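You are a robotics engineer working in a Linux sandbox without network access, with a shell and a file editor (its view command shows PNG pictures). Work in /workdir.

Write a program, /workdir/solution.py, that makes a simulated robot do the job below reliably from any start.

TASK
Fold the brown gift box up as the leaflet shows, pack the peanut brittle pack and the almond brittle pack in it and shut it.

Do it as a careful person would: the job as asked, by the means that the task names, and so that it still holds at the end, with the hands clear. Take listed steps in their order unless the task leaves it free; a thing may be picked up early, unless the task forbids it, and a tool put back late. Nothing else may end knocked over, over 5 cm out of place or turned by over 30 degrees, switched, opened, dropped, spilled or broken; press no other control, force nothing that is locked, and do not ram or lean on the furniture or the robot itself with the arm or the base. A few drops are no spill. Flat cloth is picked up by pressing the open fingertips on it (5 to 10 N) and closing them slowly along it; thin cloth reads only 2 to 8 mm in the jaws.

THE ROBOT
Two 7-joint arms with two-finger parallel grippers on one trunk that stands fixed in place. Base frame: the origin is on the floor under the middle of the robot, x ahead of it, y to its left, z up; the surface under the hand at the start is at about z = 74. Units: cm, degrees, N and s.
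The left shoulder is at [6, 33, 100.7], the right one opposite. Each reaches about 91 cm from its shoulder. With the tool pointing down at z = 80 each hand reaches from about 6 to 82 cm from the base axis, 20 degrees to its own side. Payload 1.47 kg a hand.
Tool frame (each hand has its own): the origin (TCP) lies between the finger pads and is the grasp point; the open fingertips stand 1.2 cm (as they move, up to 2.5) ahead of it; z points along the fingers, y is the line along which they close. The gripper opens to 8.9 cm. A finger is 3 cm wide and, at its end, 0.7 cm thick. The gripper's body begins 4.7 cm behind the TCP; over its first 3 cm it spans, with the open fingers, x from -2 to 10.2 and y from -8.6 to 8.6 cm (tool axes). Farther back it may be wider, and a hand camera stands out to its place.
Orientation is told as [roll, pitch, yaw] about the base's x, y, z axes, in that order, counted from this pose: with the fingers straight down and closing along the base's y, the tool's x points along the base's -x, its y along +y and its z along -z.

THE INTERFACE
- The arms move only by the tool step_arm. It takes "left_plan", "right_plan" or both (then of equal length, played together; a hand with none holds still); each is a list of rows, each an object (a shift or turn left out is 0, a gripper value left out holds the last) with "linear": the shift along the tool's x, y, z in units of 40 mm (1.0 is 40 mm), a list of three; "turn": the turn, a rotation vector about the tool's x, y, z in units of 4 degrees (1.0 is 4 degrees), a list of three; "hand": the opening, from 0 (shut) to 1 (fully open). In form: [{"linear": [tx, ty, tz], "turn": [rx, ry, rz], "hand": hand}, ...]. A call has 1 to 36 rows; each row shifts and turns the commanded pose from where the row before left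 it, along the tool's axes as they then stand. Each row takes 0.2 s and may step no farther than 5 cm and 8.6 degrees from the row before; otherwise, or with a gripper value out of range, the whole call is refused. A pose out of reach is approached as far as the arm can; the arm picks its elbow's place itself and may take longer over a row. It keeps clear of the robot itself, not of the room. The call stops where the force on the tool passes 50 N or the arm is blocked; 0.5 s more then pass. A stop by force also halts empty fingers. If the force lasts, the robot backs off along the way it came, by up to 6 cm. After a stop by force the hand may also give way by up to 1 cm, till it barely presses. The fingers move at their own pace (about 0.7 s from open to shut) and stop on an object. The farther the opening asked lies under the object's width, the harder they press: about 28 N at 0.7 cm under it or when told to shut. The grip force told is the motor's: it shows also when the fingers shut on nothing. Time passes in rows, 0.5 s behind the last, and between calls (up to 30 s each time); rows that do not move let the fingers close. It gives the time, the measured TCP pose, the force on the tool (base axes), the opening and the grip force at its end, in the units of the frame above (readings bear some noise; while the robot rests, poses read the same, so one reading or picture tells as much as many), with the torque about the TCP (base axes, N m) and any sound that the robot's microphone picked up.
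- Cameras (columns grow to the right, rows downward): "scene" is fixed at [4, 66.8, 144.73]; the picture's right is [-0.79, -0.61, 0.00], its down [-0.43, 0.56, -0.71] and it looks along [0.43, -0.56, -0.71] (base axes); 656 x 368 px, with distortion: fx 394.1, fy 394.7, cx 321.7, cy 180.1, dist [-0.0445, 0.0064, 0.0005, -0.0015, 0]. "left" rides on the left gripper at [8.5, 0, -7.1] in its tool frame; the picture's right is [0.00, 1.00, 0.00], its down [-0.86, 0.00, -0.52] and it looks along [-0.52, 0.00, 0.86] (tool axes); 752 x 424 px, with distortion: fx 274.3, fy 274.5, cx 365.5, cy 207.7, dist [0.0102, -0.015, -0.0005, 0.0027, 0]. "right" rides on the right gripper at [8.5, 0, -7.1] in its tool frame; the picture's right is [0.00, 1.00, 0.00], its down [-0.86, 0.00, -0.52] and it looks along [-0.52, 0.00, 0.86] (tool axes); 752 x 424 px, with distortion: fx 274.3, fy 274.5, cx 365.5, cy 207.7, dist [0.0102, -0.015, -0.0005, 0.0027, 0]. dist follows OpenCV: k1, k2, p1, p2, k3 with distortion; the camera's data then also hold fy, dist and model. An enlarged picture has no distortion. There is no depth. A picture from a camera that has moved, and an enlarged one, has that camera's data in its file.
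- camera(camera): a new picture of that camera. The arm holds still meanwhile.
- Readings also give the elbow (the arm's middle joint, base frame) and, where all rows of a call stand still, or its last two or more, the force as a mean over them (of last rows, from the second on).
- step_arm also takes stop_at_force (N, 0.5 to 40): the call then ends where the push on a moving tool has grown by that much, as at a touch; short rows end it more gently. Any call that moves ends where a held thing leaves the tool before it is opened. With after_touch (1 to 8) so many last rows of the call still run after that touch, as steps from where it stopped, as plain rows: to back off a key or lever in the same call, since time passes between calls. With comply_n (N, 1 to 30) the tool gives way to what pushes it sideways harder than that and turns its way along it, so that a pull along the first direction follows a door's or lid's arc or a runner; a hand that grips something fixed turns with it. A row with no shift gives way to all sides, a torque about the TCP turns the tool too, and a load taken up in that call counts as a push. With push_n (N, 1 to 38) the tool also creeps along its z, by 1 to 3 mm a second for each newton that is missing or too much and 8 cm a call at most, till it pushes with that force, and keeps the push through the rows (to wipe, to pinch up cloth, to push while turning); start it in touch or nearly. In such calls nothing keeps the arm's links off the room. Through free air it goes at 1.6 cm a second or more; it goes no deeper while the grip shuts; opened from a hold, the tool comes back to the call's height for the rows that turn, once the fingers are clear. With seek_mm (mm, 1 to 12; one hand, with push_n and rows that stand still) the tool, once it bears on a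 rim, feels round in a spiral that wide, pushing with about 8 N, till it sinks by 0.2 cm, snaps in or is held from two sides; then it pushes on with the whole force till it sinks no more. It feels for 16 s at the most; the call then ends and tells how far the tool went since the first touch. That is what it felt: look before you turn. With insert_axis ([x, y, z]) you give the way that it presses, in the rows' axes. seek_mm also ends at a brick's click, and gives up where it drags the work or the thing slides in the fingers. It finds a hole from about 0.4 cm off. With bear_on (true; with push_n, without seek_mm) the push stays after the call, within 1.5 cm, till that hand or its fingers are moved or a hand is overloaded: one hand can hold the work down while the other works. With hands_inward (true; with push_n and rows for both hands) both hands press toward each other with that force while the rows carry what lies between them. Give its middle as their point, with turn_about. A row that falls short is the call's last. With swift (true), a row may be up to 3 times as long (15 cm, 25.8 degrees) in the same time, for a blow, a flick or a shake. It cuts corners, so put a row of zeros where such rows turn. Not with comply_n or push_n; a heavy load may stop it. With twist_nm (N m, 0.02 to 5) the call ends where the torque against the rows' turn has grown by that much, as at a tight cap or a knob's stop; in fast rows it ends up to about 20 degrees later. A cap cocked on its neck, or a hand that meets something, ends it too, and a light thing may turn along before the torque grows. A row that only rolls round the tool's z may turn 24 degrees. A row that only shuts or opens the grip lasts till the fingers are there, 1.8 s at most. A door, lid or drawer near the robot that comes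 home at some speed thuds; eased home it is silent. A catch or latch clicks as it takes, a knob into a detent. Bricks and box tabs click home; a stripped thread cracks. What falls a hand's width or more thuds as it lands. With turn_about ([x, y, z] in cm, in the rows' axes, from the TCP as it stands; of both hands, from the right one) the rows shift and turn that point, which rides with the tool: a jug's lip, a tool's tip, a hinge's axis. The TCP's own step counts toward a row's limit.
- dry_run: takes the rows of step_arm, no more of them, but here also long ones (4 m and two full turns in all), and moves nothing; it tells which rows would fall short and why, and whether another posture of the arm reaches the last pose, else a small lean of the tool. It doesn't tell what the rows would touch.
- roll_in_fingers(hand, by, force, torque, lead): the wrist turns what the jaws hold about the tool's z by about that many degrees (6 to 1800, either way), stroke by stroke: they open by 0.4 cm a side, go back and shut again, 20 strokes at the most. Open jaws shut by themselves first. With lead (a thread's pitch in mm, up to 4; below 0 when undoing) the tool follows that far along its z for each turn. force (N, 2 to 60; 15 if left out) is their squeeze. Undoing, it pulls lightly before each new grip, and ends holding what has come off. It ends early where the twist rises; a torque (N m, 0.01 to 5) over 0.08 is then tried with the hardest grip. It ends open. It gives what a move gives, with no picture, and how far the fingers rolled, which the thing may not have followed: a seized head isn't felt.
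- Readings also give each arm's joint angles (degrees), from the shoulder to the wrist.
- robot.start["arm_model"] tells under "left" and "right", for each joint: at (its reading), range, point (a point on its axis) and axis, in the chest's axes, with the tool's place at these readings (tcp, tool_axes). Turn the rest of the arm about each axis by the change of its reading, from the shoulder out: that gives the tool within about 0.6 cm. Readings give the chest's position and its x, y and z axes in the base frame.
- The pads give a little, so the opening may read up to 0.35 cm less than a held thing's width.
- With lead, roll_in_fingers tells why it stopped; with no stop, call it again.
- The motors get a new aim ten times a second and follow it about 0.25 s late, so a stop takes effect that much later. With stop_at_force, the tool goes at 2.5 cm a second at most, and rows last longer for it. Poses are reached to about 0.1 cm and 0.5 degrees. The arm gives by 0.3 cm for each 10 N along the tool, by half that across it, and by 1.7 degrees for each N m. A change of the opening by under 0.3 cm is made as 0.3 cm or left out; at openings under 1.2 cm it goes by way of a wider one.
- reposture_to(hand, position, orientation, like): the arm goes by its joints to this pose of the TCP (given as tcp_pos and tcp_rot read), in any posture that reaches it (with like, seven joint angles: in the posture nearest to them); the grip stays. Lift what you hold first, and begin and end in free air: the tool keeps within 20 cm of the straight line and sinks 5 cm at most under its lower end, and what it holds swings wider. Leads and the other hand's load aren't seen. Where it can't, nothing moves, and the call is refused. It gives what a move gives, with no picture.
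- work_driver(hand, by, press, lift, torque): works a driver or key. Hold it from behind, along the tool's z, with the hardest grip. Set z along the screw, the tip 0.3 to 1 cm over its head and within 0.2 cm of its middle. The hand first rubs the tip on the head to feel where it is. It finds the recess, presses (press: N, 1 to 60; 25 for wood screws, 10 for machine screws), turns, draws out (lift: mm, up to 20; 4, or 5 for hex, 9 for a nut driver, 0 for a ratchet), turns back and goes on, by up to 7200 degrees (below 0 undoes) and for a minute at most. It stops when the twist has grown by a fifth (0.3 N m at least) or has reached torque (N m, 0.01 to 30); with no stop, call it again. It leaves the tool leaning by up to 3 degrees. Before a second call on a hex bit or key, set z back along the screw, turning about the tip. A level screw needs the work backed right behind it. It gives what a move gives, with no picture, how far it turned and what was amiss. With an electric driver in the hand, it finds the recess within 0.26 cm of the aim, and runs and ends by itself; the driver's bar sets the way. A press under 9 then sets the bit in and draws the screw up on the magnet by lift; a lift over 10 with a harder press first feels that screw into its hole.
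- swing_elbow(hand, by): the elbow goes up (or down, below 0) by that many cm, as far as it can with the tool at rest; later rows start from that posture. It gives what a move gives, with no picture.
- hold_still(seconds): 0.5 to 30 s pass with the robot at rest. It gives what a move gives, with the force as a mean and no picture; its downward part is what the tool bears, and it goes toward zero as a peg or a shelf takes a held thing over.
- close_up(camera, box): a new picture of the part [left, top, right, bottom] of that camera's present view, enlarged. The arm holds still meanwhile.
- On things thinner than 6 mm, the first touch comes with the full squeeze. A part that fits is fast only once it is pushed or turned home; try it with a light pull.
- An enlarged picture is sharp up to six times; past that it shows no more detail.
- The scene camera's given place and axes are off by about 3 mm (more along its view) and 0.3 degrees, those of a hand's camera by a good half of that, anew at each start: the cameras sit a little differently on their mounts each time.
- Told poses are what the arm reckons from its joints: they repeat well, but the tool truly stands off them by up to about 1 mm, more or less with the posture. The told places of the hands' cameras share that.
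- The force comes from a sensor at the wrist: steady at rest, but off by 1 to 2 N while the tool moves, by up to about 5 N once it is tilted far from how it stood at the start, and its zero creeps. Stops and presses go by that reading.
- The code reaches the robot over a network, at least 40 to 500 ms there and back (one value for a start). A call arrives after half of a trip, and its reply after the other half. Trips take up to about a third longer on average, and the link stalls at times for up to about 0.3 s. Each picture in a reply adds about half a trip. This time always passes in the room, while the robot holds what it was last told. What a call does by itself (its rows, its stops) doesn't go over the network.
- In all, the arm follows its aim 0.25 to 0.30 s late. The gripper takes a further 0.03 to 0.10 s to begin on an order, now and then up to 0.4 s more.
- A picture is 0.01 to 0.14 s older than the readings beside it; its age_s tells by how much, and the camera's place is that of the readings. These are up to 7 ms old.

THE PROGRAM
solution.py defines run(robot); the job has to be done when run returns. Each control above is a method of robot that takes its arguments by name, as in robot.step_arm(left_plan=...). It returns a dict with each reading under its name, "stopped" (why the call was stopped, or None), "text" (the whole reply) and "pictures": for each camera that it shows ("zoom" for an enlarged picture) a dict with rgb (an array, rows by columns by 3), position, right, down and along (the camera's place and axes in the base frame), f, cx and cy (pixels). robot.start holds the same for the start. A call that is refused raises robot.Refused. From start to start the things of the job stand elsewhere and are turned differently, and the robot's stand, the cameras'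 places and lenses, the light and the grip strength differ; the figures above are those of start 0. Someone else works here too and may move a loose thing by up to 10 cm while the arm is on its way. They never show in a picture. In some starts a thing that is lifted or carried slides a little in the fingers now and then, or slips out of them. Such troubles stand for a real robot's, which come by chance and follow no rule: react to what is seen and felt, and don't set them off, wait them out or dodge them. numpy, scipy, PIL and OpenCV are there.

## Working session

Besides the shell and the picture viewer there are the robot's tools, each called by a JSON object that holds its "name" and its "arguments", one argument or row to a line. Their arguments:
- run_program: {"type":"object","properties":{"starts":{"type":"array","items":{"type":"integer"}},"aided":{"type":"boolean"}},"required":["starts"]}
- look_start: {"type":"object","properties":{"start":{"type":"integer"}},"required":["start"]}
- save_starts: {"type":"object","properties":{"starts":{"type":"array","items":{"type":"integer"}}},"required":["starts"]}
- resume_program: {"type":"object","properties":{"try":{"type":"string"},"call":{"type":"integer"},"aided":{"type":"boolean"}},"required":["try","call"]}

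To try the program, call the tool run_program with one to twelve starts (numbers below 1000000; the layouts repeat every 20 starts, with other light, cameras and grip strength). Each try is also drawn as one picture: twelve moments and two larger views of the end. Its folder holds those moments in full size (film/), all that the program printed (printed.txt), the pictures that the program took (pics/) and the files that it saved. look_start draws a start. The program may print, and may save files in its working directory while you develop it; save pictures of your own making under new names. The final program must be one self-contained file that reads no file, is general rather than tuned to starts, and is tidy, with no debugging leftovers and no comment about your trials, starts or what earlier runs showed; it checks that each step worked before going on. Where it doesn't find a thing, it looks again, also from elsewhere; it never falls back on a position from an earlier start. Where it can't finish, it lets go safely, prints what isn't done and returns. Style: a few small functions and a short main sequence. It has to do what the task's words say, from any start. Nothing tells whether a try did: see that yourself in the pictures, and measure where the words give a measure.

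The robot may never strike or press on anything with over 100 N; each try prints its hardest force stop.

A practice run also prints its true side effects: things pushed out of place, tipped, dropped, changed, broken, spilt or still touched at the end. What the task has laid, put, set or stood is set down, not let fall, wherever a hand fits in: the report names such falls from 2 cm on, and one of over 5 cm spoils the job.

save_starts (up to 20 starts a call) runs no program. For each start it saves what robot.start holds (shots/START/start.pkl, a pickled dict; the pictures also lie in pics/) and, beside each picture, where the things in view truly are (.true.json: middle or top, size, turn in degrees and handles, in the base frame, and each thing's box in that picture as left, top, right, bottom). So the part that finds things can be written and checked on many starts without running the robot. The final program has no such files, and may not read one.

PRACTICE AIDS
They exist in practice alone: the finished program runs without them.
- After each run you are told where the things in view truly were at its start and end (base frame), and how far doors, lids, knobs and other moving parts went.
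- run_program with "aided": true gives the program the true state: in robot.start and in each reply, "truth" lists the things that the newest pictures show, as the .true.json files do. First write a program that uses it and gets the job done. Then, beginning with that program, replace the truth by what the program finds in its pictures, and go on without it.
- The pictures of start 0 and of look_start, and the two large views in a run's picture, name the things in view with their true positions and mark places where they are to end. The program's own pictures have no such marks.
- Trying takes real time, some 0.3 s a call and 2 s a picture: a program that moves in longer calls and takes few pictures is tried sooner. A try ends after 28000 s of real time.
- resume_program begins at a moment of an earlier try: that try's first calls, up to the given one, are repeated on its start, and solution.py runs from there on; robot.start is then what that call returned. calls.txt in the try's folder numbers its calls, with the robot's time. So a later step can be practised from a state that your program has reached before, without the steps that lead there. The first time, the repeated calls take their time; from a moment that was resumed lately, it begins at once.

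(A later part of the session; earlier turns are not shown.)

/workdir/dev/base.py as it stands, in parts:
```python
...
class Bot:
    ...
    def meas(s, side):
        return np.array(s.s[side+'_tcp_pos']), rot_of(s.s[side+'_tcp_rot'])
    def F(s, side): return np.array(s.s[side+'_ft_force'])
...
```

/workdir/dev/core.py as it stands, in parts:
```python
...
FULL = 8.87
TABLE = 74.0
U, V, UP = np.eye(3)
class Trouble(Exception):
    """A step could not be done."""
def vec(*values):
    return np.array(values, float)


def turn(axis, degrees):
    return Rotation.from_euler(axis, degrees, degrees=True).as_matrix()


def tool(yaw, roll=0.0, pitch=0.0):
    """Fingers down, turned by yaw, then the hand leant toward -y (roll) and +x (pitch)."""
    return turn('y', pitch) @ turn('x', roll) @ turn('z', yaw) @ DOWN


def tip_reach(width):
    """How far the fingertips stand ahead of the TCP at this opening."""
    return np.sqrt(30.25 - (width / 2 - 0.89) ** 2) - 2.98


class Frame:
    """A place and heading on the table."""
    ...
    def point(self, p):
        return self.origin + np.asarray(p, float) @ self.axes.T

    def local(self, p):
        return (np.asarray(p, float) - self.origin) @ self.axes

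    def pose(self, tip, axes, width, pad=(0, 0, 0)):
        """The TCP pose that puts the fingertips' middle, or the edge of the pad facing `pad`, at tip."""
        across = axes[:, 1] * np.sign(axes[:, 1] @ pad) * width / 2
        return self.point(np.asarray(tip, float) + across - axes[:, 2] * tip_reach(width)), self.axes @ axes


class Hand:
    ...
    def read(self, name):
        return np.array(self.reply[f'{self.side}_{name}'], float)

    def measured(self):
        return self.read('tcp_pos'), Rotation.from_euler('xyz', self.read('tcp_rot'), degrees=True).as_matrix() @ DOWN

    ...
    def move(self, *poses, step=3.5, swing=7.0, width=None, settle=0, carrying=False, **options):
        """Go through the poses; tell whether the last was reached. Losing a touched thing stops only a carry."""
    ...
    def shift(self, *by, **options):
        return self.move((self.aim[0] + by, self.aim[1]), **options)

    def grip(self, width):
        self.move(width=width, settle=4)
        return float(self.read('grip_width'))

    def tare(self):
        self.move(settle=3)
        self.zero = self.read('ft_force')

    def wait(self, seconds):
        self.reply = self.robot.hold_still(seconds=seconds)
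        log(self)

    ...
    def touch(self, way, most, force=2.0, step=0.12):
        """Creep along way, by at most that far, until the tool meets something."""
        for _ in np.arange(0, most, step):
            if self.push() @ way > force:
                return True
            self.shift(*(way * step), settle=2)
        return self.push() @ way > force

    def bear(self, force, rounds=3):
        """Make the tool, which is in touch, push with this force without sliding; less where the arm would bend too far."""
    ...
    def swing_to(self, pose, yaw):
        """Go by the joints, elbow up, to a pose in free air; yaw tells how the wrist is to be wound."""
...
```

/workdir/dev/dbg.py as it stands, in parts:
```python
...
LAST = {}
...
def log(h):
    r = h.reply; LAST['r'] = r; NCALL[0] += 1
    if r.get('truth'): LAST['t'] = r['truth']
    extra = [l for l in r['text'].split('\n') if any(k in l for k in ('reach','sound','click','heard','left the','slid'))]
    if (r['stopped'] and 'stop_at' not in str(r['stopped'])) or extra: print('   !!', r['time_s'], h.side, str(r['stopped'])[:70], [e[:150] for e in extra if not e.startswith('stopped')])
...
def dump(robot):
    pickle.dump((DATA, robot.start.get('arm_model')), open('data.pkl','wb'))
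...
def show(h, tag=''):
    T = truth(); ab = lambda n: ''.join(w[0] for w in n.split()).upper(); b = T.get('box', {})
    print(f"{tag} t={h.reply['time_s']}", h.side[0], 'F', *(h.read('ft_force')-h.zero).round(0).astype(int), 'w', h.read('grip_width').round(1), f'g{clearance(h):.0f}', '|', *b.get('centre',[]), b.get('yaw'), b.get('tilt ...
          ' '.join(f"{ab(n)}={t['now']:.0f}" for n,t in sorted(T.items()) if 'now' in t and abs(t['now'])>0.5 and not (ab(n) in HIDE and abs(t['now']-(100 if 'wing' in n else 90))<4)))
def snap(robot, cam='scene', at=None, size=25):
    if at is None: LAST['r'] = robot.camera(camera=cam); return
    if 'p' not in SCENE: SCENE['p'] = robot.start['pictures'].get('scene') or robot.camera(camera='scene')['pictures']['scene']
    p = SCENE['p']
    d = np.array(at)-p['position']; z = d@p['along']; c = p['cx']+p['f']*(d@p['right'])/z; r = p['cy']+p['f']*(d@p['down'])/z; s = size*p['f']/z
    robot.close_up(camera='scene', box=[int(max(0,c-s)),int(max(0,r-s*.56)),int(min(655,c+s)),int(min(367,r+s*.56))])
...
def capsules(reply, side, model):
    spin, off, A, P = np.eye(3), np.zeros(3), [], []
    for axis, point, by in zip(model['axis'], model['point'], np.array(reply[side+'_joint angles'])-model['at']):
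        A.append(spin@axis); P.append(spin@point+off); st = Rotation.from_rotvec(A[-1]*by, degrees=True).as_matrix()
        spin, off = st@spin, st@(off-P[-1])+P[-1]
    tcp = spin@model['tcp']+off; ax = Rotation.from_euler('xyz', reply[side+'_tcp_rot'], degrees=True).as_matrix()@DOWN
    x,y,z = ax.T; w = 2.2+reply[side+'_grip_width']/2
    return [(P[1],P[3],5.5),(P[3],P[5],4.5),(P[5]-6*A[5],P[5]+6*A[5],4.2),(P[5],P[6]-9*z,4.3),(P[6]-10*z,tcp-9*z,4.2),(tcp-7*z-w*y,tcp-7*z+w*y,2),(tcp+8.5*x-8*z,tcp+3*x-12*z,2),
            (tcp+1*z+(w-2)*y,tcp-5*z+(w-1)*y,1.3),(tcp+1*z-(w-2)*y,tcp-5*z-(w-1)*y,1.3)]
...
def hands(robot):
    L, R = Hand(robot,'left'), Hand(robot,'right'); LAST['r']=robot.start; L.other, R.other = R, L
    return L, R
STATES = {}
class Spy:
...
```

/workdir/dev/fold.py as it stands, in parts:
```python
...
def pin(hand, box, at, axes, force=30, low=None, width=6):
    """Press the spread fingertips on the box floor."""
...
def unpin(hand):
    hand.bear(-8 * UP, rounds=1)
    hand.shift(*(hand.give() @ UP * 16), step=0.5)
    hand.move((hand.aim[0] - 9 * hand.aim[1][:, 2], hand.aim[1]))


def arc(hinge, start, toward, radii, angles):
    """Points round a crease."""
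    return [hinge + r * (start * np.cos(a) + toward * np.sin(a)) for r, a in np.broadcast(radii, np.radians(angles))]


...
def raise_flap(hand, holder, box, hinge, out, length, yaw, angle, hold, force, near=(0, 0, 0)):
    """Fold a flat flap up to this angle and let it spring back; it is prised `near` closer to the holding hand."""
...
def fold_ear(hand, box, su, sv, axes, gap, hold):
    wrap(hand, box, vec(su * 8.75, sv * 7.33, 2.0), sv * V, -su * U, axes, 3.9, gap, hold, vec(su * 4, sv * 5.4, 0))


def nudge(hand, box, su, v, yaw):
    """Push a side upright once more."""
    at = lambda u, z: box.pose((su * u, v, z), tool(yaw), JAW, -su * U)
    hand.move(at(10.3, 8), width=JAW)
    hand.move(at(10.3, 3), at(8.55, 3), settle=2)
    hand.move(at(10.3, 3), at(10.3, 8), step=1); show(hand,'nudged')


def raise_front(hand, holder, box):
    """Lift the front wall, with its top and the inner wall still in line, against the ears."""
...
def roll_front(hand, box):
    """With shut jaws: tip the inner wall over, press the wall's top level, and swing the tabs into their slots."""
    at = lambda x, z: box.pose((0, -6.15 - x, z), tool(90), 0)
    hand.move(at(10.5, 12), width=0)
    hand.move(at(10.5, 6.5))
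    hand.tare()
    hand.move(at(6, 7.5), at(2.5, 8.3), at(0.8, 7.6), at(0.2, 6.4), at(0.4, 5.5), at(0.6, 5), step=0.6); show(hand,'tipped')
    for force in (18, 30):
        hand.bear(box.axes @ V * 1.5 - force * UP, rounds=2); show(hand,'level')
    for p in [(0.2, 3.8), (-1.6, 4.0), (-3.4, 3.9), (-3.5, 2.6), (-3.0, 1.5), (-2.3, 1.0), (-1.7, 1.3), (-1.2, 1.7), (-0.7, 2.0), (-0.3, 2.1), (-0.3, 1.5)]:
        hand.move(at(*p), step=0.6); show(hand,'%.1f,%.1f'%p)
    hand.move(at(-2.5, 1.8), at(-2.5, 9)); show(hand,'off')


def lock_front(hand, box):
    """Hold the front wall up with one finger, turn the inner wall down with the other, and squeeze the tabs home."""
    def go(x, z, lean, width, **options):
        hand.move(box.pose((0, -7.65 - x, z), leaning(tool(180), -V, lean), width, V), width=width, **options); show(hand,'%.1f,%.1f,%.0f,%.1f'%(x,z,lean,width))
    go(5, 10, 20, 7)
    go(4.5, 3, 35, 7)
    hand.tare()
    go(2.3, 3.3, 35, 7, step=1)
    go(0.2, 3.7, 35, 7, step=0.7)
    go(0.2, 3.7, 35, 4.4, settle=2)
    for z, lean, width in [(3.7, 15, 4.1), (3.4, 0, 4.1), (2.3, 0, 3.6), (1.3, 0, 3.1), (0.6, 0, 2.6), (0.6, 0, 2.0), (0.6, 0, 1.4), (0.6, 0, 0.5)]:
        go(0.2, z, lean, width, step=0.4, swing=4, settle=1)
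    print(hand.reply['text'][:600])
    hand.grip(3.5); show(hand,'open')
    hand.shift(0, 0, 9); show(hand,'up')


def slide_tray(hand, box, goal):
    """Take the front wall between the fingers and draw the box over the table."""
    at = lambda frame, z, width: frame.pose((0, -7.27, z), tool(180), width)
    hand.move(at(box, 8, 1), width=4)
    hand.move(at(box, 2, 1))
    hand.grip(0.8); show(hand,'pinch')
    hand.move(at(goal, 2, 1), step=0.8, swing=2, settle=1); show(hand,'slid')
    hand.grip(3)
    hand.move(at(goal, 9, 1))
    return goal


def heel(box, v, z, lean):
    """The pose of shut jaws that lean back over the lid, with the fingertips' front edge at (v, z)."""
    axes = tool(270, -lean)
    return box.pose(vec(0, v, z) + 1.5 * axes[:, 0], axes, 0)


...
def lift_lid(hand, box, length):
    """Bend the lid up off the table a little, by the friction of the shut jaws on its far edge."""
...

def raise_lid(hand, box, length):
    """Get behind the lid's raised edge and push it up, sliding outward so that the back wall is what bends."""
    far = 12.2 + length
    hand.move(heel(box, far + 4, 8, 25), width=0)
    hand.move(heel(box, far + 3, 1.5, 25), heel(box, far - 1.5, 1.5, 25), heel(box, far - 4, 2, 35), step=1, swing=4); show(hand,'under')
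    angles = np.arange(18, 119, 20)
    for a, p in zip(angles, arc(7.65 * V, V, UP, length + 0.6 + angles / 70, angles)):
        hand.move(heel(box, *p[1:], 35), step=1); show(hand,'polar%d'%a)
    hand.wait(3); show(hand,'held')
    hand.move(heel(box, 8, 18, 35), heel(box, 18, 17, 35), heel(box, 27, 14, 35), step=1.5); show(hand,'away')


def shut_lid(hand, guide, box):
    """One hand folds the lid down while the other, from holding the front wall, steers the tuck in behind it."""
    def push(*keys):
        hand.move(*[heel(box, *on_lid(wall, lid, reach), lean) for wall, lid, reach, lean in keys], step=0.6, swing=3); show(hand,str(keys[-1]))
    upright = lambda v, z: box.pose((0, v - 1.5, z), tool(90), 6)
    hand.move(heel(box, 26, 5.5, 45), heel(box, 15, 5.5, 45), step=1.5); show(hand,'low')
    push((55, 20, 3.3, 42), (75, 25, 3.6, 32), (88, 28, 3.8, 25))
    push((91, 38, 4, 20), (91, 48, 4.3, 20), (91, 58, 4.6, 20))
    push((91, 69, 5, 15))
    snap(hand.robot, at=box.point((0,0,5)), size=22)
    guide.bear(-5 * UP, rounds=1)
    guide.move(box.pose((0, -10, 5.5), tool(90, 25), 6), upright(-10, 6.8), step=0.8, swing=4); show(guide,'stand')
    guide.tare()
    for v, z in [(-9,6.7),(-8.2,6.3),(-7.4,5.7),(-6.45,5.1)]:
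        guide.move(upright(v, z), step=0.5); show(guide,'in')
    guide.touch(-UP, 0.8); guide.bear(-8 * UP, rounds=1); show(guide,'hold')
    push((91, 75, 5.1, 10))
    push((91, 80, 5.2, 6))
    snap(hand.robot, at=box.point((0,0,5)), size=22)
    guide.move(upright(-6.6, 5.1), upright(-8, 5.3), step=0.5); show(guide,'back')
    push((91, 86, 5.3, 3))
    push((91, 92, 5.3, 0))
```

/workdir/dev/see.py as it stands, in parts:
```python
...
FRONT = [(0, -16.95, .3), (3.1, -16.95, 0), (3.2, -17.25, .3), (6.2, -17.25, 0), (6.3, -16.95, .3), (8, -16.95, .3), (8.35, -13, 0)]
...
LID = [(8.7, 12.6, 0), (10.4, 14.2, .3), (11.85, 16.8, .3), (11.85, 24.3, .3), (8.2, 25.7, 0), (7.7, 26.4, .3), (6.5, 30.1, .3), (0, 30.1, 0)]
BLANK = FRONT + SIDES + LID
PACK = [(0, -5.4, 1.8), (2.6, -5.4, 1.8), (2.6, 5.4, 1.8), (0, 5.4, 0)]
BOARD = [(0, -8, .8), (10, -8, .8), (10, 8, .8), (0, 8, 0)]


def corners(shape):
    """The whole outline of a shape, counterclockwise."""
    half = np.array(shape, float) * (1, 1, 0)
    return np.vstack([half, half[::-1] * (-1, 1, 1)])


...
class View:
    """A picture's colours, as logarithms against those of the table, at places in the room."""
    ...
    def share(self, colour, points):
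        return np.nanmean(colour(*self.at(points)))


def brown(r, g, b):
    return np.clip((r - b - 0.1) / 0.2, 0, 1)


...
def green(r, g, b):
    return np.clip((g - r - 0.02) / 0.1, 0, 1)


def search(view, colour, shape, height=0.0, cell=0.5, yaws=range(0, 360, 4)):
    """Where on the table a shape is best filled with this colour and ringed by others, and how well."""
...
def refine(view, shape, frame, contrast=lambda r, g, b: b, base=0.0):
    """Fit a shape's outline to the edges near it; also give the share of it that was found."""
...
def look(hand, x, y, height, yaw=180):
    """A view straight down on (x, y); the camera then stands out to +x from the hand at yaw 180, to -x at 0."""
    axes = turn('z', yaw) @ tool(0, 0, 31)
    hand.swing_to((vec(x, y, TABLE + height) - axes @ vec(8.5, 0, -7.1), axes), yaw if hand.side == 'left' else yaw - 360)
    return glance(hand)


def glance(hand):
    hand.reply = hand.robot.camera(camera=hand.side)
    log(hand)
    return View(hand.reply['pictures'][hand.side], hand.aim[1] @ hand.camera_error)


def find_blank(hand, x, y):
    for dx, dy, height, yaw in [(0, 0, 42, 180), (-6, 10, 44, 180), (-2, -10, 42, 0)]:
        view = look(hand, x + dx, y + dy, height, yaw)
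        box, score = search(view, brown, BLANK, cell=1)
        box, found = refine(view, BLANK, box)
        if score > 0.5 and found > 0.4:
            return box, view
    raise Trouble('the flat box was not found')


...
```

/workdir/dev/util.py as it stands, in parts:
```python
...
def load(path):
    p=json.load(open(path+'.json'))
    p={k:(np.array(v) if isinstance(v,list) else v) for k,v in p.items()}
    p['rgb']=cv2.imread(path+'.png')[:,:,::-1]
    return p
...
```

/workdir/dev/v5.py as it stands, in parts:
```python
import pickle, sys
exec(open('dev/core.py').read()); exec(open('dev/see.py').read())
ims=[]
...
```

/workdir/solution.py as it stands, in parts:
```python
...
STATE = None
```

```bash
cd /workdir; python3 - <<'E'
s=open('dev/see.py').read()
s=s[:s.index('def find_blank')]
s+='''def locate(view, shape, guess=None):
    """The box's frame, from a guess that is nearly right or else from a search; None if it is not seen."""
    if guess:
        box, found = refine(view, shape, guess)
        print('  refit', (box.origin - guess.origin)[:2], round(box.yaw - guess.yaw, 1), round(found, 2))
        if found > 0.5:
            return box
    yaws = guess.yaw + np.arange(-40, 41, 4) if guess else range(-180, 180, 4)
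    box, score = search(view, brown, shape, cell=1, yaws=yaws)
    box, found = refine(view, shape, box)
    print('  search', box.origin[:2], round(box.yaw, 1), round(score, 2), round(found, 2))
    return box if score > 0.4 and found > 0.35 else None


def survey(hand, shape, guess=None, over=6):
    """Look down on the box, from other places if need be; give its frame and the view."""
    x, y, height = (*guess.point(over * V)[:2], 36) if guess else (48, 18, 42)
    for dx, dy, dz, yaw in [(0, 0, 0, 180), (-5, 8, 5, 180), (0, 4, 5, 0)]:
        view = look(hand, x + dx, y + dy, height + dz, yaw)
        box = locate(view, shape, guess)
        if box:
            return box, view
    raise Trouble('the box was not found')


def calibrate(hand, box):
    """Find the camera's sideways error: it changes sign when the hand turns half round."""
    x, y, _ = box.point(6 * V)
    first, second = (locate(look(hand, x, y, 36, yaw), BLANK, box) for yaw in (0, 180))
    if first and second and np.linalg.norm(first.origin - second.origin) < 1.6:
        hand.camera_error = hand.camera_error + (first.point(6 * V) - second.point(6 * V)) @ hand.aim[1] / 2
    print('camera', hand.camera_error)


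def board_edge(view, box):
    """How far to the left the coloured things on the blank's right reach."""
    x, y = np.mgrid[30:72:0.5, -40:box.origin[1]:0.5]
    points = np.stack([x, y, x * 0 + TABLE], axis=-1)
    u, v, _ = np.moveaxis(box.local(points), -1, 0)
    light = view.at(points)
    taken = (brown(*light) + green(*light) > 0.6) & ((abs(u) > 14) | (abs(v - 6.4) > 24.7))
    return y[cv2.morphologyEx(np.uint8(taken), cv2.MORPH_OPEN, np.ones((4, 4))) > 0].max(initial=-40)


def stands(view, box, hinge, out, length, angle):
    """Whether a flap is folded beyond this angle: the table then shows where its edge would be."""
    edge = arc(hinge, out, UP, length, [angle])[0] + np.outer(np.linspace(-3, 3, 25), np.cross(out, UP))
    return view.share(brown, box.point(edge)) < 0.5
'''
s=s.replace("PACK = [","""WALLS = [(0, -7.8, 4.75), (8.75, -7.8, 4.5), (8.75, 7.5, 0)]
OPEN, TRAY, RIM = FRONT + [(8.7, -13, 0)] + LID, WALLS + LID, WALLS + [(0, 7.5, 0)]
PACK = [""").replace("BOARD = [(0, -8, .8), (10, -8, .8), (10, 8, .8), (0, 8, 0)]\n","")
s=s.replace("    return View(hand.reply['pictures']","    keep(hand)\n    return View(hand.reply['pictures']")
open('dev/see.py','w').write(s)

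s=open('dev/fold.py').read()
s=s.replace('''    for p in [(0.2, 3.8), (-1.6, 4.0), (-3.4, 3.9), (-3.5, 2.6), (-3.0, 1.5), (-2.3, 1.0), (-1.7, 1.3), (-1.2, 1.7), (-0.7, 2.0), (-0.3, 2.1), (-0.3, 1.5)]:
        hand.move(at(*p), step=0.6); show(hand,'%.1f,%.1f'%p)
    hand.move(at(-2.5, 1.8), at(-2.5, 9)); show(hand,'off')
''','''    hand.move(*[at(*p) for p in [(0.2, 3.8), (-1.6, 4), (-3.4, 3.9), (-3.5, 2.6), (-3, 1.5), (-2.3, 1)]], step=0.5); show(hand,'swung')
    hand.move(at(-3, 1.8), at(-3, 9)); show(hand,'off')
''').replace("    print(hand.reply['text'][:600])\n","")
s=s[:s.index('def slide_tray')]+s[s.index('def heel'):]
s=s.replace("    angles = np.arange(18, 119, 20)\n","    angles = np.linspace(18, end, 6)\n").replace("def raise_lid(hand, box, length):","def raise_lid(hand, box, length, end):")
s=s.replace("    snap(hand.robot, at=box.point((0,0,5)), size=22)\n","")
open('dev/fold.py','w').write(s)

s=open('dev/dbg.py').read()
s=s[:s.index('STATES = {}')]
s+='''LOG = open('log.txt', 'w'); VIEWS = []
import builtins, traceback
def print(*a): builtins.print(*a, file=LOG, flush=True)
def keep(h):
    VIEWS.append(dict(t=h.reply['time_s'], side=h.side, pic=h.reply['pictures'][h.side], err=h.aim[1] @ h.camera_error, truth=h.reply.get('truth')))
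class Spy:
    def __init__(self, robot): self._r = robot; self._t = robot.start['time_s']
    def __getattr__(self, name):
        f = getattr(self._r, name)
        if name in ('start','Refused'): return f
        def call(*a, **k):
            r = f(*a, **k); self._t = r.get('time_s', self._t); return r
        return call
STATES = {}
def mark(L, R, box, name):
    if L.side != 'left': L, R = R, L
    STATES[name] = (L.robot._t, [(h.aim[0].tolist(), h.aim[1].tolist(), h.zero.tolist(), h.camera_error.tolist()) for h in (L, R)], box and (*box.origin[:2].tolist(), float(box.yaw)))
    print('==', name, L.robot._t, box and np.r_[box.origin[:2], box.yaw])
def dev_run(robot):
    robot = Spy(robot); L, R = hands(robot); box = None; steps = [s for s in DEV_STEPS]
    if STATE:
        for h, s in zip((L, R), STATE[1]): h.aim = (np.array(s[0]), np.array(s[1])); h.zero = np.array(s[2]); h.camera_error = np.array(s[3])
        box = Frame(*STATE[2])
    names = [s.__name__ for s in steps]
    try:
        for step in steps[names.index(FIRST) if FIRST else 0:names.index(UNTIL) + 1 if UNTIL else None]:
            mark(L, R, box, step.__name__); box = step(L, R, box)
        mark(L, R, box, (names + ['end'])[names.index(step.__name__) + 1])
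    except Exception as e:
        print(traceback.format_exc()); builtins.print('FAILED', step.__name__, repr(e)[:200])
    finally:
        pickle.dump(STATES, open('aims.pkl','wb')); pickle.dump(VIEWS, open('views.pkl','wb'))
'''
open('dev/dbg.py','w').write(s)
E
cat > dev/b.py <<'E'
"""b.py [run first] [until=step]: build a dev solution.py; with run and first, embed the state at that step's start."""
import sys, pickle, glob, os
args = [a for a in sys.argv[1:] if '=' not in a]; opt = dict(a.split('=') for a in sys.argv[1:] if '=' in a)
state = first = None
if args:
    d = glob.glob(f'/workdir/runs/{args[0]}*')[0]; first = args[1]
    state = pickle.load(open(d+'/aims.pkl','rb'))[opt.get('at', first)]
    calls = [l.split() for l in open(d+'/calls.txt') if l[0].isdigit()]
    print('resume', os.path.relpath(d,'/workdir'), 'call', [c for c in calls if abs(float(c[1])-state[0]) < 0.06][-1][0])
src = ''.join(open(f'/workdir/dev/{n}.py').read() for n in ('core','dbg','see','fold','main',*opt.get('with','').split()))
open('/workdir/solution.py','w').write(src + f"\nSTATE, FIRST, UNTIL = {state!r}, {first!r}, {opt.get('until')!r}\nDEV_STEPS = globals().get('DEV_STEPS', [s for s, _ in STEPS])\nrun = dev_run\n")
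E
cat > dev/p.sh <<'E'
#!/bin/bash
# p.sh [from to] [run prefix]
d=$(ls -d /workdir/runs/${3}* | tail -1)
sed -E 's/  +/ /g; s/\[ /[/g; s/ 74\.[0-9] / /' $d/log.txt | cut -c1-${W:-150} | sed -n "${1:-1},${2:-60}p"
E
cat > dev/main.py <<'E'


def drag(hand, box, goal, edge):
    """Slide the flat blank under the fingertips. It turns only while it slides, and half as far as they do."""
    by = np.clip((goal.yaw - box.yaw + 180) % 360 - 180, -45, 45)
    swept = np.vstack([corners(BLANK) @ turn('z', box.yaw + by * t).T for t in np.linspace(0, 1.2, 7)])
    spot = vec(min(max(goal.origin[0], 20 - swept[:, 0].min()), 69 - swept[:, 0].max()),
               max(goal.origin[1], edge + 4.5 - swept[:, 1].min()), TABLE)
    x, y, _ = box.origin + 1.15 * (spot - box.origin)
    turns = np.linspace(0, 1.9 * by, int(abs(by) * 1.3) + 3)
    path = [Frame(x + 1.5 * np.cos(i * np.pi / 4), y + 1.5 * np.sin(i * np.pi / 4), box.yaw + a) for i, a in enumerate(turns)]
    pin(hand, box, (0, 0), tool(180 - by - box.yaw), 7, width=FULL)
    tcp, axes = box.local(hand.aim[0]), box.axes.T @ hand.aim[1]
    hand.move(*[(f.point(tcp), f.axes @ axes) for f in path + [Frame(x, y, path[-1].yaw)]], step=1.5, settle=2); show(hand,'dragged')
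    unpin(hand)


def hold(hand, eye, box, shape, at, lean, force, low=None):
    """Pin the box with one hand while the other watches that it is still there; give its frame."""
    for _ in range(3):
        box, _ = survey(eye, shape, box)
        hand.move(box.pose((*at, 12), tool(90, lean), 6), width=6)
        if not box.is_near(locate(glance(eye), shape, box)):
            continue
        pin(hand, box, at, tool(90, lean), force, low); show(hand,'pinned')
        seen = locate(glance(eye), shape, box)
        if box.is_near(seen):
            return seen
        unpin(hand)
    raise Trouble('the box did not stay where it was')


def lay_out(left, right, box):
    """Bring the flat blank to where both hands reach it, with its lid to the left, and hold it there."""
    for _ in range(14):
        look(right, 46, -28, 36) if right.aim[0][1] > -27 or _ == 0 else None
        box, view = survey(left, BLANK)
        edge = board_edge(view, box)
        y = max(19, edge + 22.5)
        goal = Frame(48 - (y - 19) / 2, y, 1)
        if not goal.is_near(box, 1.5, 4):
            drag(left, box, goal, edge)
            continue
        calibrate(left, box)
        right.swing_to(box.pose((0, -14, 18), tool(90, 33), 6), -270)
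        box = hold(right, left, box, BLANK, (0, -3), 33, 30)
        if goal.is_near(box, 3, 6):
            return box
        unpin(right)
    raise Trouble('the flat box could not be slid into place')


def fold_sides(left, right, box):
    for side in (1, -1):
        hinge, out = vec(side * 8.6, 2.5, 0), side * U
        left.swing_to(box.pose((side * 10, 9, 20), tool(270), FULL), 270)
        left.move(box.pose((side * 10, 8, 12), tool(270), FULL))
        raise_flap(left, right, box, hinge, out, 4.45, 270, 158, 6, 14, -1.9 * V)
        right.bear(-20 * UP)
        box, view = survey(left, OPEN, box)
        print('stands', [a for a in range(50, 100, 3) if stands(view, box, hinge, out, 4.45, a)][-1:])
    return box


def fold_ears(left, right, box):
    left.swing_to(box.pose((0, 14, 20), tool(270, -15), FULL), 270)
    for side in (1, -1):
        fold_ear(left, box, side, 1, tool(270, -15), 2.2, 3)
    pin(left, box, (0, 3.5), tool(270, -35), 20); show(left,'pinned')
    unpin(right)
    right.move(box.pose((0, -14, 12), tool(90, 15), 6))
    for side in (1, -1):
        fold_ear(right, box, side, -1, tool(90, 15), 2.2, 3)
    for side in (1, -1):
        nudge(right, box, side, -4.5, 90)
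    return box


def fold_front(left, right, box):
    right.move(box.pose((0, -15, 12), tool(180), FULL))
    raise_front(right, left, box)
    left.bear(box.axes @ V * 3 - 28 * UP)
    roll_front(right, box)
    lock_front(right, box)
    right.move(box.pose((0, -7.3, 8), tool(180), 0), width=0, settle=2)
    right.move(box.pose((0, -7.3, 5.3), tool(180), 0), step=1)
    right.tare()
    right.touch(-UP, 1.2)
    for force in (20, 30):
        right.bear(-force * UP); show(right,'press')
    right.bear(-3 * UP, rounds=1)
    print('top', box.local(right.measured()[0])[2] - tip_reach(0))
    right.shift(0, 0, 4)
    return box


def slide_tray(left, right, box):
    """Take the front wall between the fingers and draw the box over the table."""
    goal = Frame(46, box.origin[1] - 7, 0)
    at = lambda frame, z, width: frame.pose((0, -7.27, z), tool(180), width)
    right.move(at(box, 8, 1), width=4, settle=1)
    right.move(at(box, 2, 1))
    right.grip(0.8); show(right,'pinch')
    unpin(left)
    left.move(box.pose((0, 23, 14), tool(270), 6))
    right.move(at(goal, 2, 1), step=0.8, swing=2, settle=1); show(right,'slid')
    right.grip(3)
    right.move(at(goal, 9, 1), goal.pose((0, -12, 13), tool(90, 25), 6))
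    return hold(right, left, goal, TRAY, (0, -8.5), 25, 20, 4.4)


def fold_back(left, right, box):
    left.swing_to(box.pose((0, 30, 20), tool(270), 0), 270)
    lift_lid(left, box, 17.9)
    raise_lid(left, box, 17.9, 124)
    return box


def lay_back(left, right, box):
    at = lambda v, z: heel(box, v - 3, z, 0)
    left.move(at(32, 16), at(30, 26), at(10, 26), at(9, 18)); show(left,'inside')
    for a in (70, 50, 30, 15, 5):
        left.move(*[at(*p[1:]) for p in arc(7.65 * V + 0.3 * UP, V, UP, 17.5, [a + 7, a])], step=1.5); show(left,'back%d'%a)
    left.tare()
    left.move(at(25.15, 0.8), step=0.5)
    left.touch(-UP, 1, force=4); show(left,'touch')
    left.bear(-12 * UP); show(left,'flat')
    left.wait(5)
    unpin(right); show(right,'free')
    snap(left.robot, at=box.point((0,10,3)), size=30)
    return box


def fold_flaps(left, right, box):
    right.move(box.pose((0, 12, 14), tool(90, 33), 6))
    pin(right, box, (0, 16.6), tool(90, 33)); show(right,'pinned')
    snap(left.robot, at=box.point((0,10,3)), size=30)
    unpin(left)
    box, _ = survey(left, [(0, 12.6, 0)] + LID, box, 30)
    left.swing_to(box.pose((0, 30, 20), tool(270), FULL), 270)
    for side in (1, -1):
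        left.move(box.pose((side * 9, 26, 10), tool(270), FULL))
        raise_flap(left, right, box, vec(side * 8.2, 22.2, 0), side * U, 3.65, 270, 180, 4, 14, -1.9 * V)
        left.move(box.pose((side * 9, 27, 10), tool(270), FULL))
    left.move(box.pose((-4, 30, 11), tool(270), FULL), box.pose((0, 30, 11), tool(180), FULL))
    raise_flap(left, right, box, vec(0, 26.4, 0), V, 3.7, 180, 105, 0.5, 16)
    left.move(box.pose((0, 32, 14), tool(180), FULL))
    return box


def open_lid(left, right, box):
    unpin(right); show(right,'free')
    right.move(box.pose((0, 8, 16), tool(90, 33), 6), box.pose((0, -12, 14), tool(90, 25), 6))
    box = hold(right, left, box, RIM, (0, -8.5), 25, 20, 4.4)
    left.swing_to(box.pose((0, 32, 22), tool(270), 0), 270)
    raise_lid(left, box, 14.35, 118)
    return box


STEPS = [(lay_out, ''), (fold_sides, ''), (fold_ears, ''), (fold_front, ''), (slide_tray, ''), (fold_back, ''), (lay_back, ''), (fold_flaps, ''), (open_lid, '')]
E
python3 - <<'E'
s=open('/workdir/dev/core.py').read()
s=s.replace('''    def pose(self, tip''','''    def is_near(self, other, distance=0.8, degrees=3):
        return bool(other) and (np.linalg.norm(self.origin - other.origin) < distance
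                                and abs((self.yaw - other.yaw + 180) % 360 - 180) < degrees)

    def pose(self, tip''')
open('/workdir/dev/core.py','w').write(s)
E
python3 dev/b.py until=lay_back; python3 -m py_compile solution.py
```

```text
(no output)
```

{"name": "run_program", "arguments": {
  "starts": [4,10,15],
  "aided": true
}}

```text
start 4: the program ran to its end; ended at 5 s after 3 calls; force stops 0; side effects: none; picture: runs/064_start4/film.png
truly, at the start (base frame, cm): brown gift box middle [48.0, 19.1, 74.1], turned 3.0 degrees; peanut brittle pack middle [43.7, -24.6, 75.7], turned 22.0 degrees; brown gift box inside top [48.0, 19.2, 74.3], turned 3.0 degrees; almond brittle pack middle [52.4, -21.2, 75.7], turned 22.0 degrees; brittle board middle [48.1, -22.9, 74.4], turned 22.0 degrees; brown gift box left side middle [37.1, 18.5, 74.1], turned to 0.0 degrees (shut 90.0, open 0.0); brown gift box front wall middle [48.5, 9.2, 74.1], turned to -0.0 degrees (shut 90.0, open 0.0); brown gift box left front ear middle [37.6, 8.4, 74.1], turned to -0.0 degrees (shut 90.0, open 0.0); brown gift box wall top middle [48.6, 6.6, 74.1], turned to -0.0 degrees (shut 90.0, open 0.0); brown gift box back wall middle [47.5, 29.0, 74.1], turned to -0.0 degrees (shut 90.0, open 0.0); brown gift box left back ear middle [36.6, 28.4, 74.1], turned to 0.0 degrees (shut 90.0, open 0.0); brown gift box inner wall middle [48.8, 4.0, 74.1], turned to 0.0 degrees (shut 90.0, open 0.0); brown gift box right side middle [58.9, 19.6, 74.1], turned to 0.0 degrees (shut 90.0, open 0.0); brown gift box right front ear middle [59.4, 9.5, 74.1], turned to -0.0 degrees (shut 90.0, open 0.0); brown gift box right back ear middle [58.4, 29.5, 74.1], turned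 to 0.0 degrees (shut 90.0, open 0.0); brown gift box lid middle [47.0, 38.4, 74.1], turned to 0.0 degrees (shut 90.0, open 0.0)
truly, at the end (base frame, cm): brown gift box middle [48.0, 19.1, 74.1], turned 3.0 degrees; peanut brittle pack middle [43.7, -24.6, 75.7], turned 22.0 degrees; brown gift box inside top [48.0, 19.2, 74.3], turned 3.0 degrees; almond brittle pack middle [52.4, -21.2, 75.7], turned 22.0 degrees; brittle board middle [48.1, -22.9, 74.4], turned 22.0 degrees; brown gift box left side middle [37.1, 18.5, 74.1], turned to 0.0 degrees (shut 90.0, open 0.0); brown gift box front wall middle [48.5, 9.2, 74.1], turned to -0.0 degrees (shut 90.0, open 0.0); brown gift box left front ear middle [37.6, 8.4, 74.1], turned to -0.0 degrees (shut 90.0, open 0.0); brown gift box wall top middle [48.6, 6.6, 74.1], turned to -0.0 degrees (shut 90.0, open 0.0); brown gift box back wall middle [47.5, 29.0, 74.1], turned to -0.0 degrees (shut 90.0, open 0.0); brown gift box left back ear middle [36.6, 28.4, 74.1], turned to 0.0 degrees (shut 90.0, open 0.0); brown gift box inner wall middle [48.8, 4.0, 74.1], turned to 0.0 degrees (shut 90.0, open 0.0); brown gift box right side middle [58.9, 19.6, 74.1], turned to 0.0 degrees (shut 90.0, open 0.0); brown gift box right front ear middle [59.4, 9.5, 74.1], turned to -0.0 degrees (shut 90.0, open 0.0); brown gift box right back ear middle [58.4, 29.5, 74.1], turned to 0.0 degrees (shut 90.0, open 0.0); brown gift box lid middle [47.0, 38.4, 74.1], turned to 0.0 degrees (shut 90.0, open 0.0)
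truly, parts that move: brown gift box left side turns from 90 (shut) to 0 (open) degrees: 0 at the start, 0 to 0 on the way, 0 at the end; brown gift box front wall turns from 90 (shut) to 0 (open) degrees: -0 at the start, -0 to -0 on the way, -0 at the end; brown gift box left front ear turns from 90 (shut) to 0 (open) degrees: -0 at the start, -0 to -0 on the way, -0 at the end; brown gift box wall top turns from 90 (shut) to 0 (open) degrees: -0 at the start, -0 to -0 on the way, -0 at the end; brown gift box back wall turns from 90 (shut) to 0 (open) degrees: -0 at the start, -0 to -0 on the way, -0 at the end; brown gift box left back ear turns from 90 (shut) to 0 (open) degrees: 0 at the start, 0 to 0 on the way, 0 at the end; brown gift box inner wall turns from 90 (shut) to 0 (open) degrees: 0 at the start, 0 to 0 on the way, 0 at the end; brown gift box right side turns from 90 (shut) to 0 (open) degrees: 0 at the start, 0 to 0 on the way, 0 at the end
FAILED lay_out KeyError('time_s')

start 10: the program ran to its end; ended at 5 s after 3 calls; force stops 0; side effects: none; picture: runs/064_start10/film.png
truly, at the start (base frame, cm): brown gift box middle [46.4, 16.8, 74.1], turned -144.0 degrees; peanut brittle pack middle [46.9, -26.1, 75.7], turned -92.0 degrees; brown gift box inside top [46.5, 16.7, 74.3], turned -144.0 degrees; almond brittle pack middle [46.6, -35.5, 75.7], turned -92.0 degrees; brown gift box front wall middle [40.6, 24.8, 74.1], turned to -0.0 degrees (shut 90.0, open 0.0); brown gift box wall top middle [39.1, 26.9, 74.1], turned to -0.0 degrees (shut 90.0, open 0.0); brittle board middle [46.7, -30.8, 74.4], turned -92.0 degrees; brown gift box inner wall middle [37.6, 29.0, 74.1], turned to 0.0 degrees (shut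 90.0, open 0.0); brown gift box right front ear middle [31.6, 18.6, 74.1], turned to -0.0 degrees (shut 90.0, open 0.0); brown gift box right side middle [37.6, 10.4, 74.1], turned to 0.0 degrees (shut 90.0, open 0.0); brown gift box right lid wing middle [49.9, -4.9, 74.1], turned to 0.0 degrees (shut 90.0, open 0.0); brown gift box left front ear middle [49.3, 31.4, 74.1], turned to -0.0 degrees (shut 90.0, open 0.0); brown gift box left side middle [55.3, 23.2, 74.1], turned to 0.0 degrees (shut 90.0, open 0.0); brown gift box back wall middle [52.2, 8.8, 74.1], turned to -0.0 degrees (shut 90.0, open 0.0); brown gift box right back ear middle [43.4, 2.4, 74.1], turned to 0.0 degrees (shut 90.0, open 0.0); brown gift box left back ear middle [61.0, 15.2, 74.1], turned to 0.0 degrees (shut 90.0, open 0.0)
truly, at the end (base frame, cm): brown gift box middle [46.4, 16.8, 74.1], turned -144.0 degrees; peanut brittle pack middle [46.9, -26.1, 75.7], turned -92.0 degrees; brown gift box inside top [46.5, 16.7, 74.3], turned -144.0 degrees; almond brittle pack middle [46.6, -35.5, 75.7], turned -92.0 degrees; brittle board middle [46.7, -30.8, 74.4], turned -92.0 degrees; brown gift box front wall middle [40.6, 24.8, 74.1], turned to -0.0 degrees (shut 90.0, open 0.0); brown gift box wall top middle [39.1, 26.9, 74.1], turned to -0.0 degrees (shut 90.0, open 0.0); brown gift box inner wall middle [37.6, 29.0, 74.1], turned to 0.0 degrees (shut 90.0, open 0.0); brown gift box right front ear middle [31.6, 18.6, 74.1], turned to -0.0 degrees (shut 90.0, open 0.0); brown gift box right side middle [37.6, 10.4, 74.1], turned to 0.0 degrees (shut 90.0, open 0.0); brown gift box left front ear middle [49.3, 31.4, 74.1], turned to -0.0 degrees (shut 90.0, open 0.0); brown gift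 box left side middle [55.3, 23.2, 74.1], turned to 0.0 degrees (shut 90.0, open 0.0); brown gift box back wall middle [52.2, 8.8, 74.1], turned to -0.0 degrees (shut 90.0, open 0.0); brown gift box right back ear middle [43.4, 2.4, 74.1], turned to 0.0 degrees (shut 90.0, open 0.0); brown gift box right lid wing middle [49.9, -4.9, 74.1], turned to 0.0 degrees (shut 90.0, open 0.0); brown gift box left back ear middle [61.0, 15.2, 74.1], turned to 0.0 degrees (shut 90.0, open 0.0)
truly, parts that move: brown gift box front wall turns from 90 (shut) to 0 (open) degrees: -0 at the start, -0 to -0 on the way, -0 at the end; brown gift box wall top turns from 90 (shut) to 0 (open) degrees: -0 at the start, -0 to -0 on the way, -0 at the end; brown gift box inner wall turns from 90 (shut) to 0 (open) degrees: 0 at the start, 0 to 0 on the way, 0 at the end; brown gift box right front ear turns from 90 (shut) to 0 (open) degrees: -0 at the start, -0 to -0 on the way, -0 at the end; brown gift box right side turns from 90 (shut) to 0 (open) degrees: 0 at the start, 0 to 0 on the way, 0 at the end; brown gift box right lid wing turns from 90 (shut) to 0 (open) degrees: 0 at the start, 0 to 0 on the way, 0 at the end; brown gift box left front ear turns from 90 (shut) to 0 (open) degrees: -0 at the start, -0 to -0 on the way, -0 at the end; brown gift box left side turns from 90 (shut) to 0 (open) degrees: 0 at the start, 0 to 0 on the way, 0 at the end
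FAILED lay_out KeyError('time_s')

start 15: the program ran to its end; ended at 6 s after 3 calls; force stops 0; side effects: none; picture: runs/064_start15/film.png
truly, at the start (base frame, cm): brown gift box middle [45.5, 18.9, 74.1], turned -56.0 degrees; peanut brittle pack middle [56.2, -12.2, 75.7], turned -156.0 degrees; brown gift box inside top [45.6, 19.0, 74.3], turned -56.0 degrees; almond brittle pack middle [47.6, -16.0, 75.7], turned -156.0 degrees; brown gift box left side middle [39.4, 27.9, 74.1], turned to 0.0 degrees (shut 90.0, open 0.0); brown gift box front wall middle [37.3, 13.3, 74.1], turned to -0.0 degrees (shut 90.0, open 0.0); brittle board middle [51.9, -14.1, 74.4], turned -156.0 degrees; brown gift box left front ear middle [31.0, 22.2, 74.1], turned to -0.0 degrees (shut 90.0, open 0.0); brown gift box wall top middle [35.2, 11.9, 74.1], turned to -0.0 degrees (shut 90.0, open 0.0); brown gift box back wall middle [53.7, 24.5, 74.1], turned to -0.0 degrees (shut 90.0, open 0.0); brown gift box left back ear middle [47.5, 33.5, 74.1], turned to 0.0 degrees (shut 90.0, open 0.0); brown gift box inner wall middle [33.0, 10.4, 74.1], turned to 0.0 degrees (shut 90.0, open 0.0); brown gift box right front ear middle [43.2, 4.2, 74.1], turned to -0.0 degrees (shut 90.0, open 0.0); brown gift box right side middle [51.6, 9.9, 74.1], turned to 0.0 degrees (shut 90.0, open 0.0); brown gift box right back ear middle [59.8, 15.4, 74.1], turned to 0.0 degrees (shut 90.0, open 0.0); brown gift box lid middle [61.5, 29.8, 74.1], turned to 0.0 degrees (shut 90.0, open 0.0)
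truly, at the end (base frame, cm): brown gift box middle [45.5, 18.9, 74.1], turned -56.0 degrees; peanut brittle pack middle [56.2, -12.2, 75.7], turned -156.0 degrees; brown gift box inside top [45.6, 19.0, 74.3], turned -56.0 degrees; almond brittle pack middle [47.6, -16.0, 75.7], turned -156.0 degrees; brittle board middle [51.9, -14.1, 74.4], turned -156.0 degrees; brown gift box left side middle [39.4, 27.9, 74.1], turned to 0.0 degrees (shut 90.0, open 0.0); brown gift box front wall middle [37.3, 13.3, 74.1], turned to -0.0 degrees (shut 90.0, open 0.0); brown gift box left front ear middle [31.0, 22.2, 74.1], turned to -0.0 degrees (shut 90.0, open 0.0); brown gift box wall top middle [35.2, 11.9, 74.1], turned to -0.0 degrees (shut 90.0, open 0.0); brown gift box back wall middle [53.7, 24.5, 74.1], turned to -0.0 degrees (shut 90.0, open 0.0); brown gift box left back ear middle [47.5, 33.5, 74.1], turned to 0.0 degrees (shut 90.0, open 0.0); brown gift box inner wall middle [33.0, 10.4, 74.1], turned to 0.0 degrees (shut 90.0, open 0.0); brown gift box right side middle [51.6, 9.9, 74.1], turned to 0.0 degrees (shut 90.0, open 0.0); brown gift box right front ear middle [43.2, 4.2, 74.1], turned to -0.0 degrees (shut 90.0, open 0.0); brown gift box right back ear middle [59.8, 15.4, 74.1], turned to 0.0 degrees (shut 90.0, open 0.0); brown gift box lid middle [61.5, 29.8, 74.1], turned to 0.0 degrees (shut 90.0, open 0.0)
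truly, parts that move: brown gift box left side turns from 90 (shut) to 0 (open) degrees: 0 at the start, 0 to 0 on the way, 0 at the end; brown gift box front wall turns from 90 (shut) to 0 (open) degrees: -0 at the start, -0 to -0 on the way, -0 at the end; brown gift box left front ear turns from 90 (shut) to 0 (open) degrees: -0 at the start, -0 to -0 on the way, -0 at the end; brown gift box wall top turns from 90 (shut) to 0 (open) degrees: -0 at the start, -0 to -0 on the way, -0 at the end; brown gift box back wall turns from 90 (shut) to 0 (open) degrees: -0 at the start, -0 to -0 on the way, -0 at the end; brown gift box left back ear turns from 90 (shut) to 0 (open) degrees: 0 at the start, 0 to 0 on the way, 0 at the end; brown gift box inner wall turns from 90 (shut) to 0 (open) degrees: 0 at the start, 0 to 0 on the way, 0 at the end; brown gift box right front ear turns from 90 (shut) to 0 (open) degrees: -0 at the start, -0 to -0 on the way, -0 at the end
FAILED lay_out KeyError('time_s')
```

```bash
cd /workdir; dev/p.sh 1 150 064_start4
```

```text
== lay_out 0.0 None
Traceback (most recent call last):
 File "solution.py", line 255, in dev_run
 mark(L, R, box, step.__name__); box = step(L, R, box)
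 ~~~~^^^^^^^^^^^
 File "solution.py", line 667, in lay_out
 look(right, 46, -28, 36) if right.aim[0][1] > -27 or _ == 0 else None
 ~~~~^^^^^^^^^^^^^^^^^^^^
 File "solution.py", line 373, in look
 return glance(hand)
 File "solution.py", line 379, in glance
 keep(hand)
 ~~~~^^^^^^
 File "solution.py", line 233, in keep
 VIEWS.append(dict(t=h.reply['time_s'], side=h.side, pic=h.reply['pictures'][h.side], err=h.aim[1] @ h.camera_error, truth=h.reply.get('truth')))
 ~~~~~~~^^^^^^^^^^
KeyError: 'time_s'
```

```bash
cd /workdir; python3 - <<'E'
s=open('dev/see.py').read()
s=s.replace("""    hand.reply = hand.robot.camera(camera=hand.side)
    log(hand)
    keep(hand)
    return View(hand.reply['pictures'][hand.side], hand""","""    picture = hand.robot.camera(camera=hand.side)['pictures'][hand.side]
    keep(hand, picture)
    return View(picture, hand""")
open('dev/see.py','w').write(s)
s=open('dev/dbg.py').read()
s=s.replace("def keep(h):","def keep(h, pic):").replace("t=h.reply['time_s'], side=h.side, pic=h.reply['pictures'][h.side],","t=h.robot._t, side=h.side, pic=pic,").replace("truth=h.reply.get('truth')))","truth=h.robot._last.get('truth')))\n    if h.robot._last.get('truth'): LAST['r'] = h.robot._last")
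s=s.replace("self._t = r.get('time_s', self._t); return r","self._t = r.get('time_s', self._t); self._last = r; return r")
open('dev/dbg.py','w').write(s)
E
cat > dev/smoke.py <<'E'
"""Run solution.py against a robot without physics, to catch slips of the pen."""
import os, pickle, numpy as np, sys, builtins
from scipy.spatial.transform import Rotation as Ro
os.makedirs('/tmp/smoke', exist_ok=True); os.chdir('/tmp/smoke')
G = {}; exec(compile(open('/workdir/solution.py').read(), 'solution.py', 'exec'), G)
start = pickle.load(open('/workdir/shots/4/start.pkl','rb')); start.pop('truth', None)
pic = pickle.load(open('/workdir/runs/062_start2/views.pkl','rb'))['L']
D = G['DOWN']
class Robot:
    class Refused(Exception): pass
    def __init__(s): s.start = start; s.r = dict(start, stopped=None, text='heard: click, click'); s.n = 0
    def out(s): s.n += 1; s.r['time_s'] = round(s.r['time_s'] + .5, 1); return dict(s.r)
    def step_arm(s, left_plan=None, right_plan=None, **o):
        for side, plan in (('left', left_plan), ('right', right_plan)):
            if plan is None: continue
            assert 1 <= len(plan) <= 36
            p = np.array(s.r[side+'_tcp_pos'], float); A = Ro.from_euler('xyz', s.r[side+'_tcp_rot'], degrees=True).as_matrix() @ D
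            for row in plan:
                assert np.linalg.norm(row['linear'])*4 <= 5 and np.linalg.norm(row['turn'])*4 <= 8.6 and 0 <= row.get('hand', 0) <= 1
                p = p + A @ np.array(row['linear'])*4; A = A @ Ro.from_rotvec(np.array(row['turn'])*4, degrees=True).as_matrix()
                if 'hand' in row: s.r[side+'_grip_width'] = row['hand']*8.87; s.r[side+'_grip_force'] = 22
            s.r[side+'_tcp_pos'] = p.tolist(); s.r[side+'_tcp_rot'] = Ro.from_matrix(A @ D).as_euler('xyz', degrees=True).tolist(); s.r['time_s'] += .2*len(plan)
        return s.out()
    def reposture_to(s, hand, position, orientation, like): s.r[hand+'_tcp_pos'] = position; s.r[hand+'_tcp_rot'] = orientation; return s.out()
    def hold_still(s, seconds): return s.out()
    def camera(s, camera): return dict(pictures={camera: pic}, text='', stopped=None)
    def close_up(s, camera, box): return dict(pictures={}, text='', stopped=None)
def wrap(owner, name, value):
    if name not in (owner if isinstance(owner, dict) else vars(owner)): return
    f = owner[name] if isinstance(owner, dict) else getattr(owner, name)
    def g(*a, **k):
        try: f(*a, **k)
        except G['Trouble']: pass
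        return value(*a, **k)
    owner.__setitem__(name, g) if isinstance(owner, dict) else setattr(owner, name, g)
F = G['Frame']
for n in ('touch', 'bear'): wrap(G['Hand'], n, lambda *a, **k: True)
wrap(G, 'locate', lambda view, shape, guess=None: guess or F(48, 19, 1)); wrap(G, 'board_edge', lambda *a: -10); wrap(G, 'prise', lambda *a, **k: True)
wrap(G, 'stands', lambda *a, **k: True); wrap(G, 'require', lambda *a, **k: True)
wrap(G, 'find_pack', lambda *a, **k: F(45, -20, 20))
G['RNG'] = 0
r = Robot(); G['run'](r); builtins.print('smoke: calls', r.n, 'time', r.r['time_s'])
if os.path.exists('log.txt'):
    t = open('log.txt').read()
    if 'Traceback' in t: builtins.print(t[t.index('Traceback'):][-900:])
E
python3 dev/b.py; python3 dev/smoke.py; python3 dev/b.py until=lay_back
```

```text
smoke: calls 505 time 656.7
```

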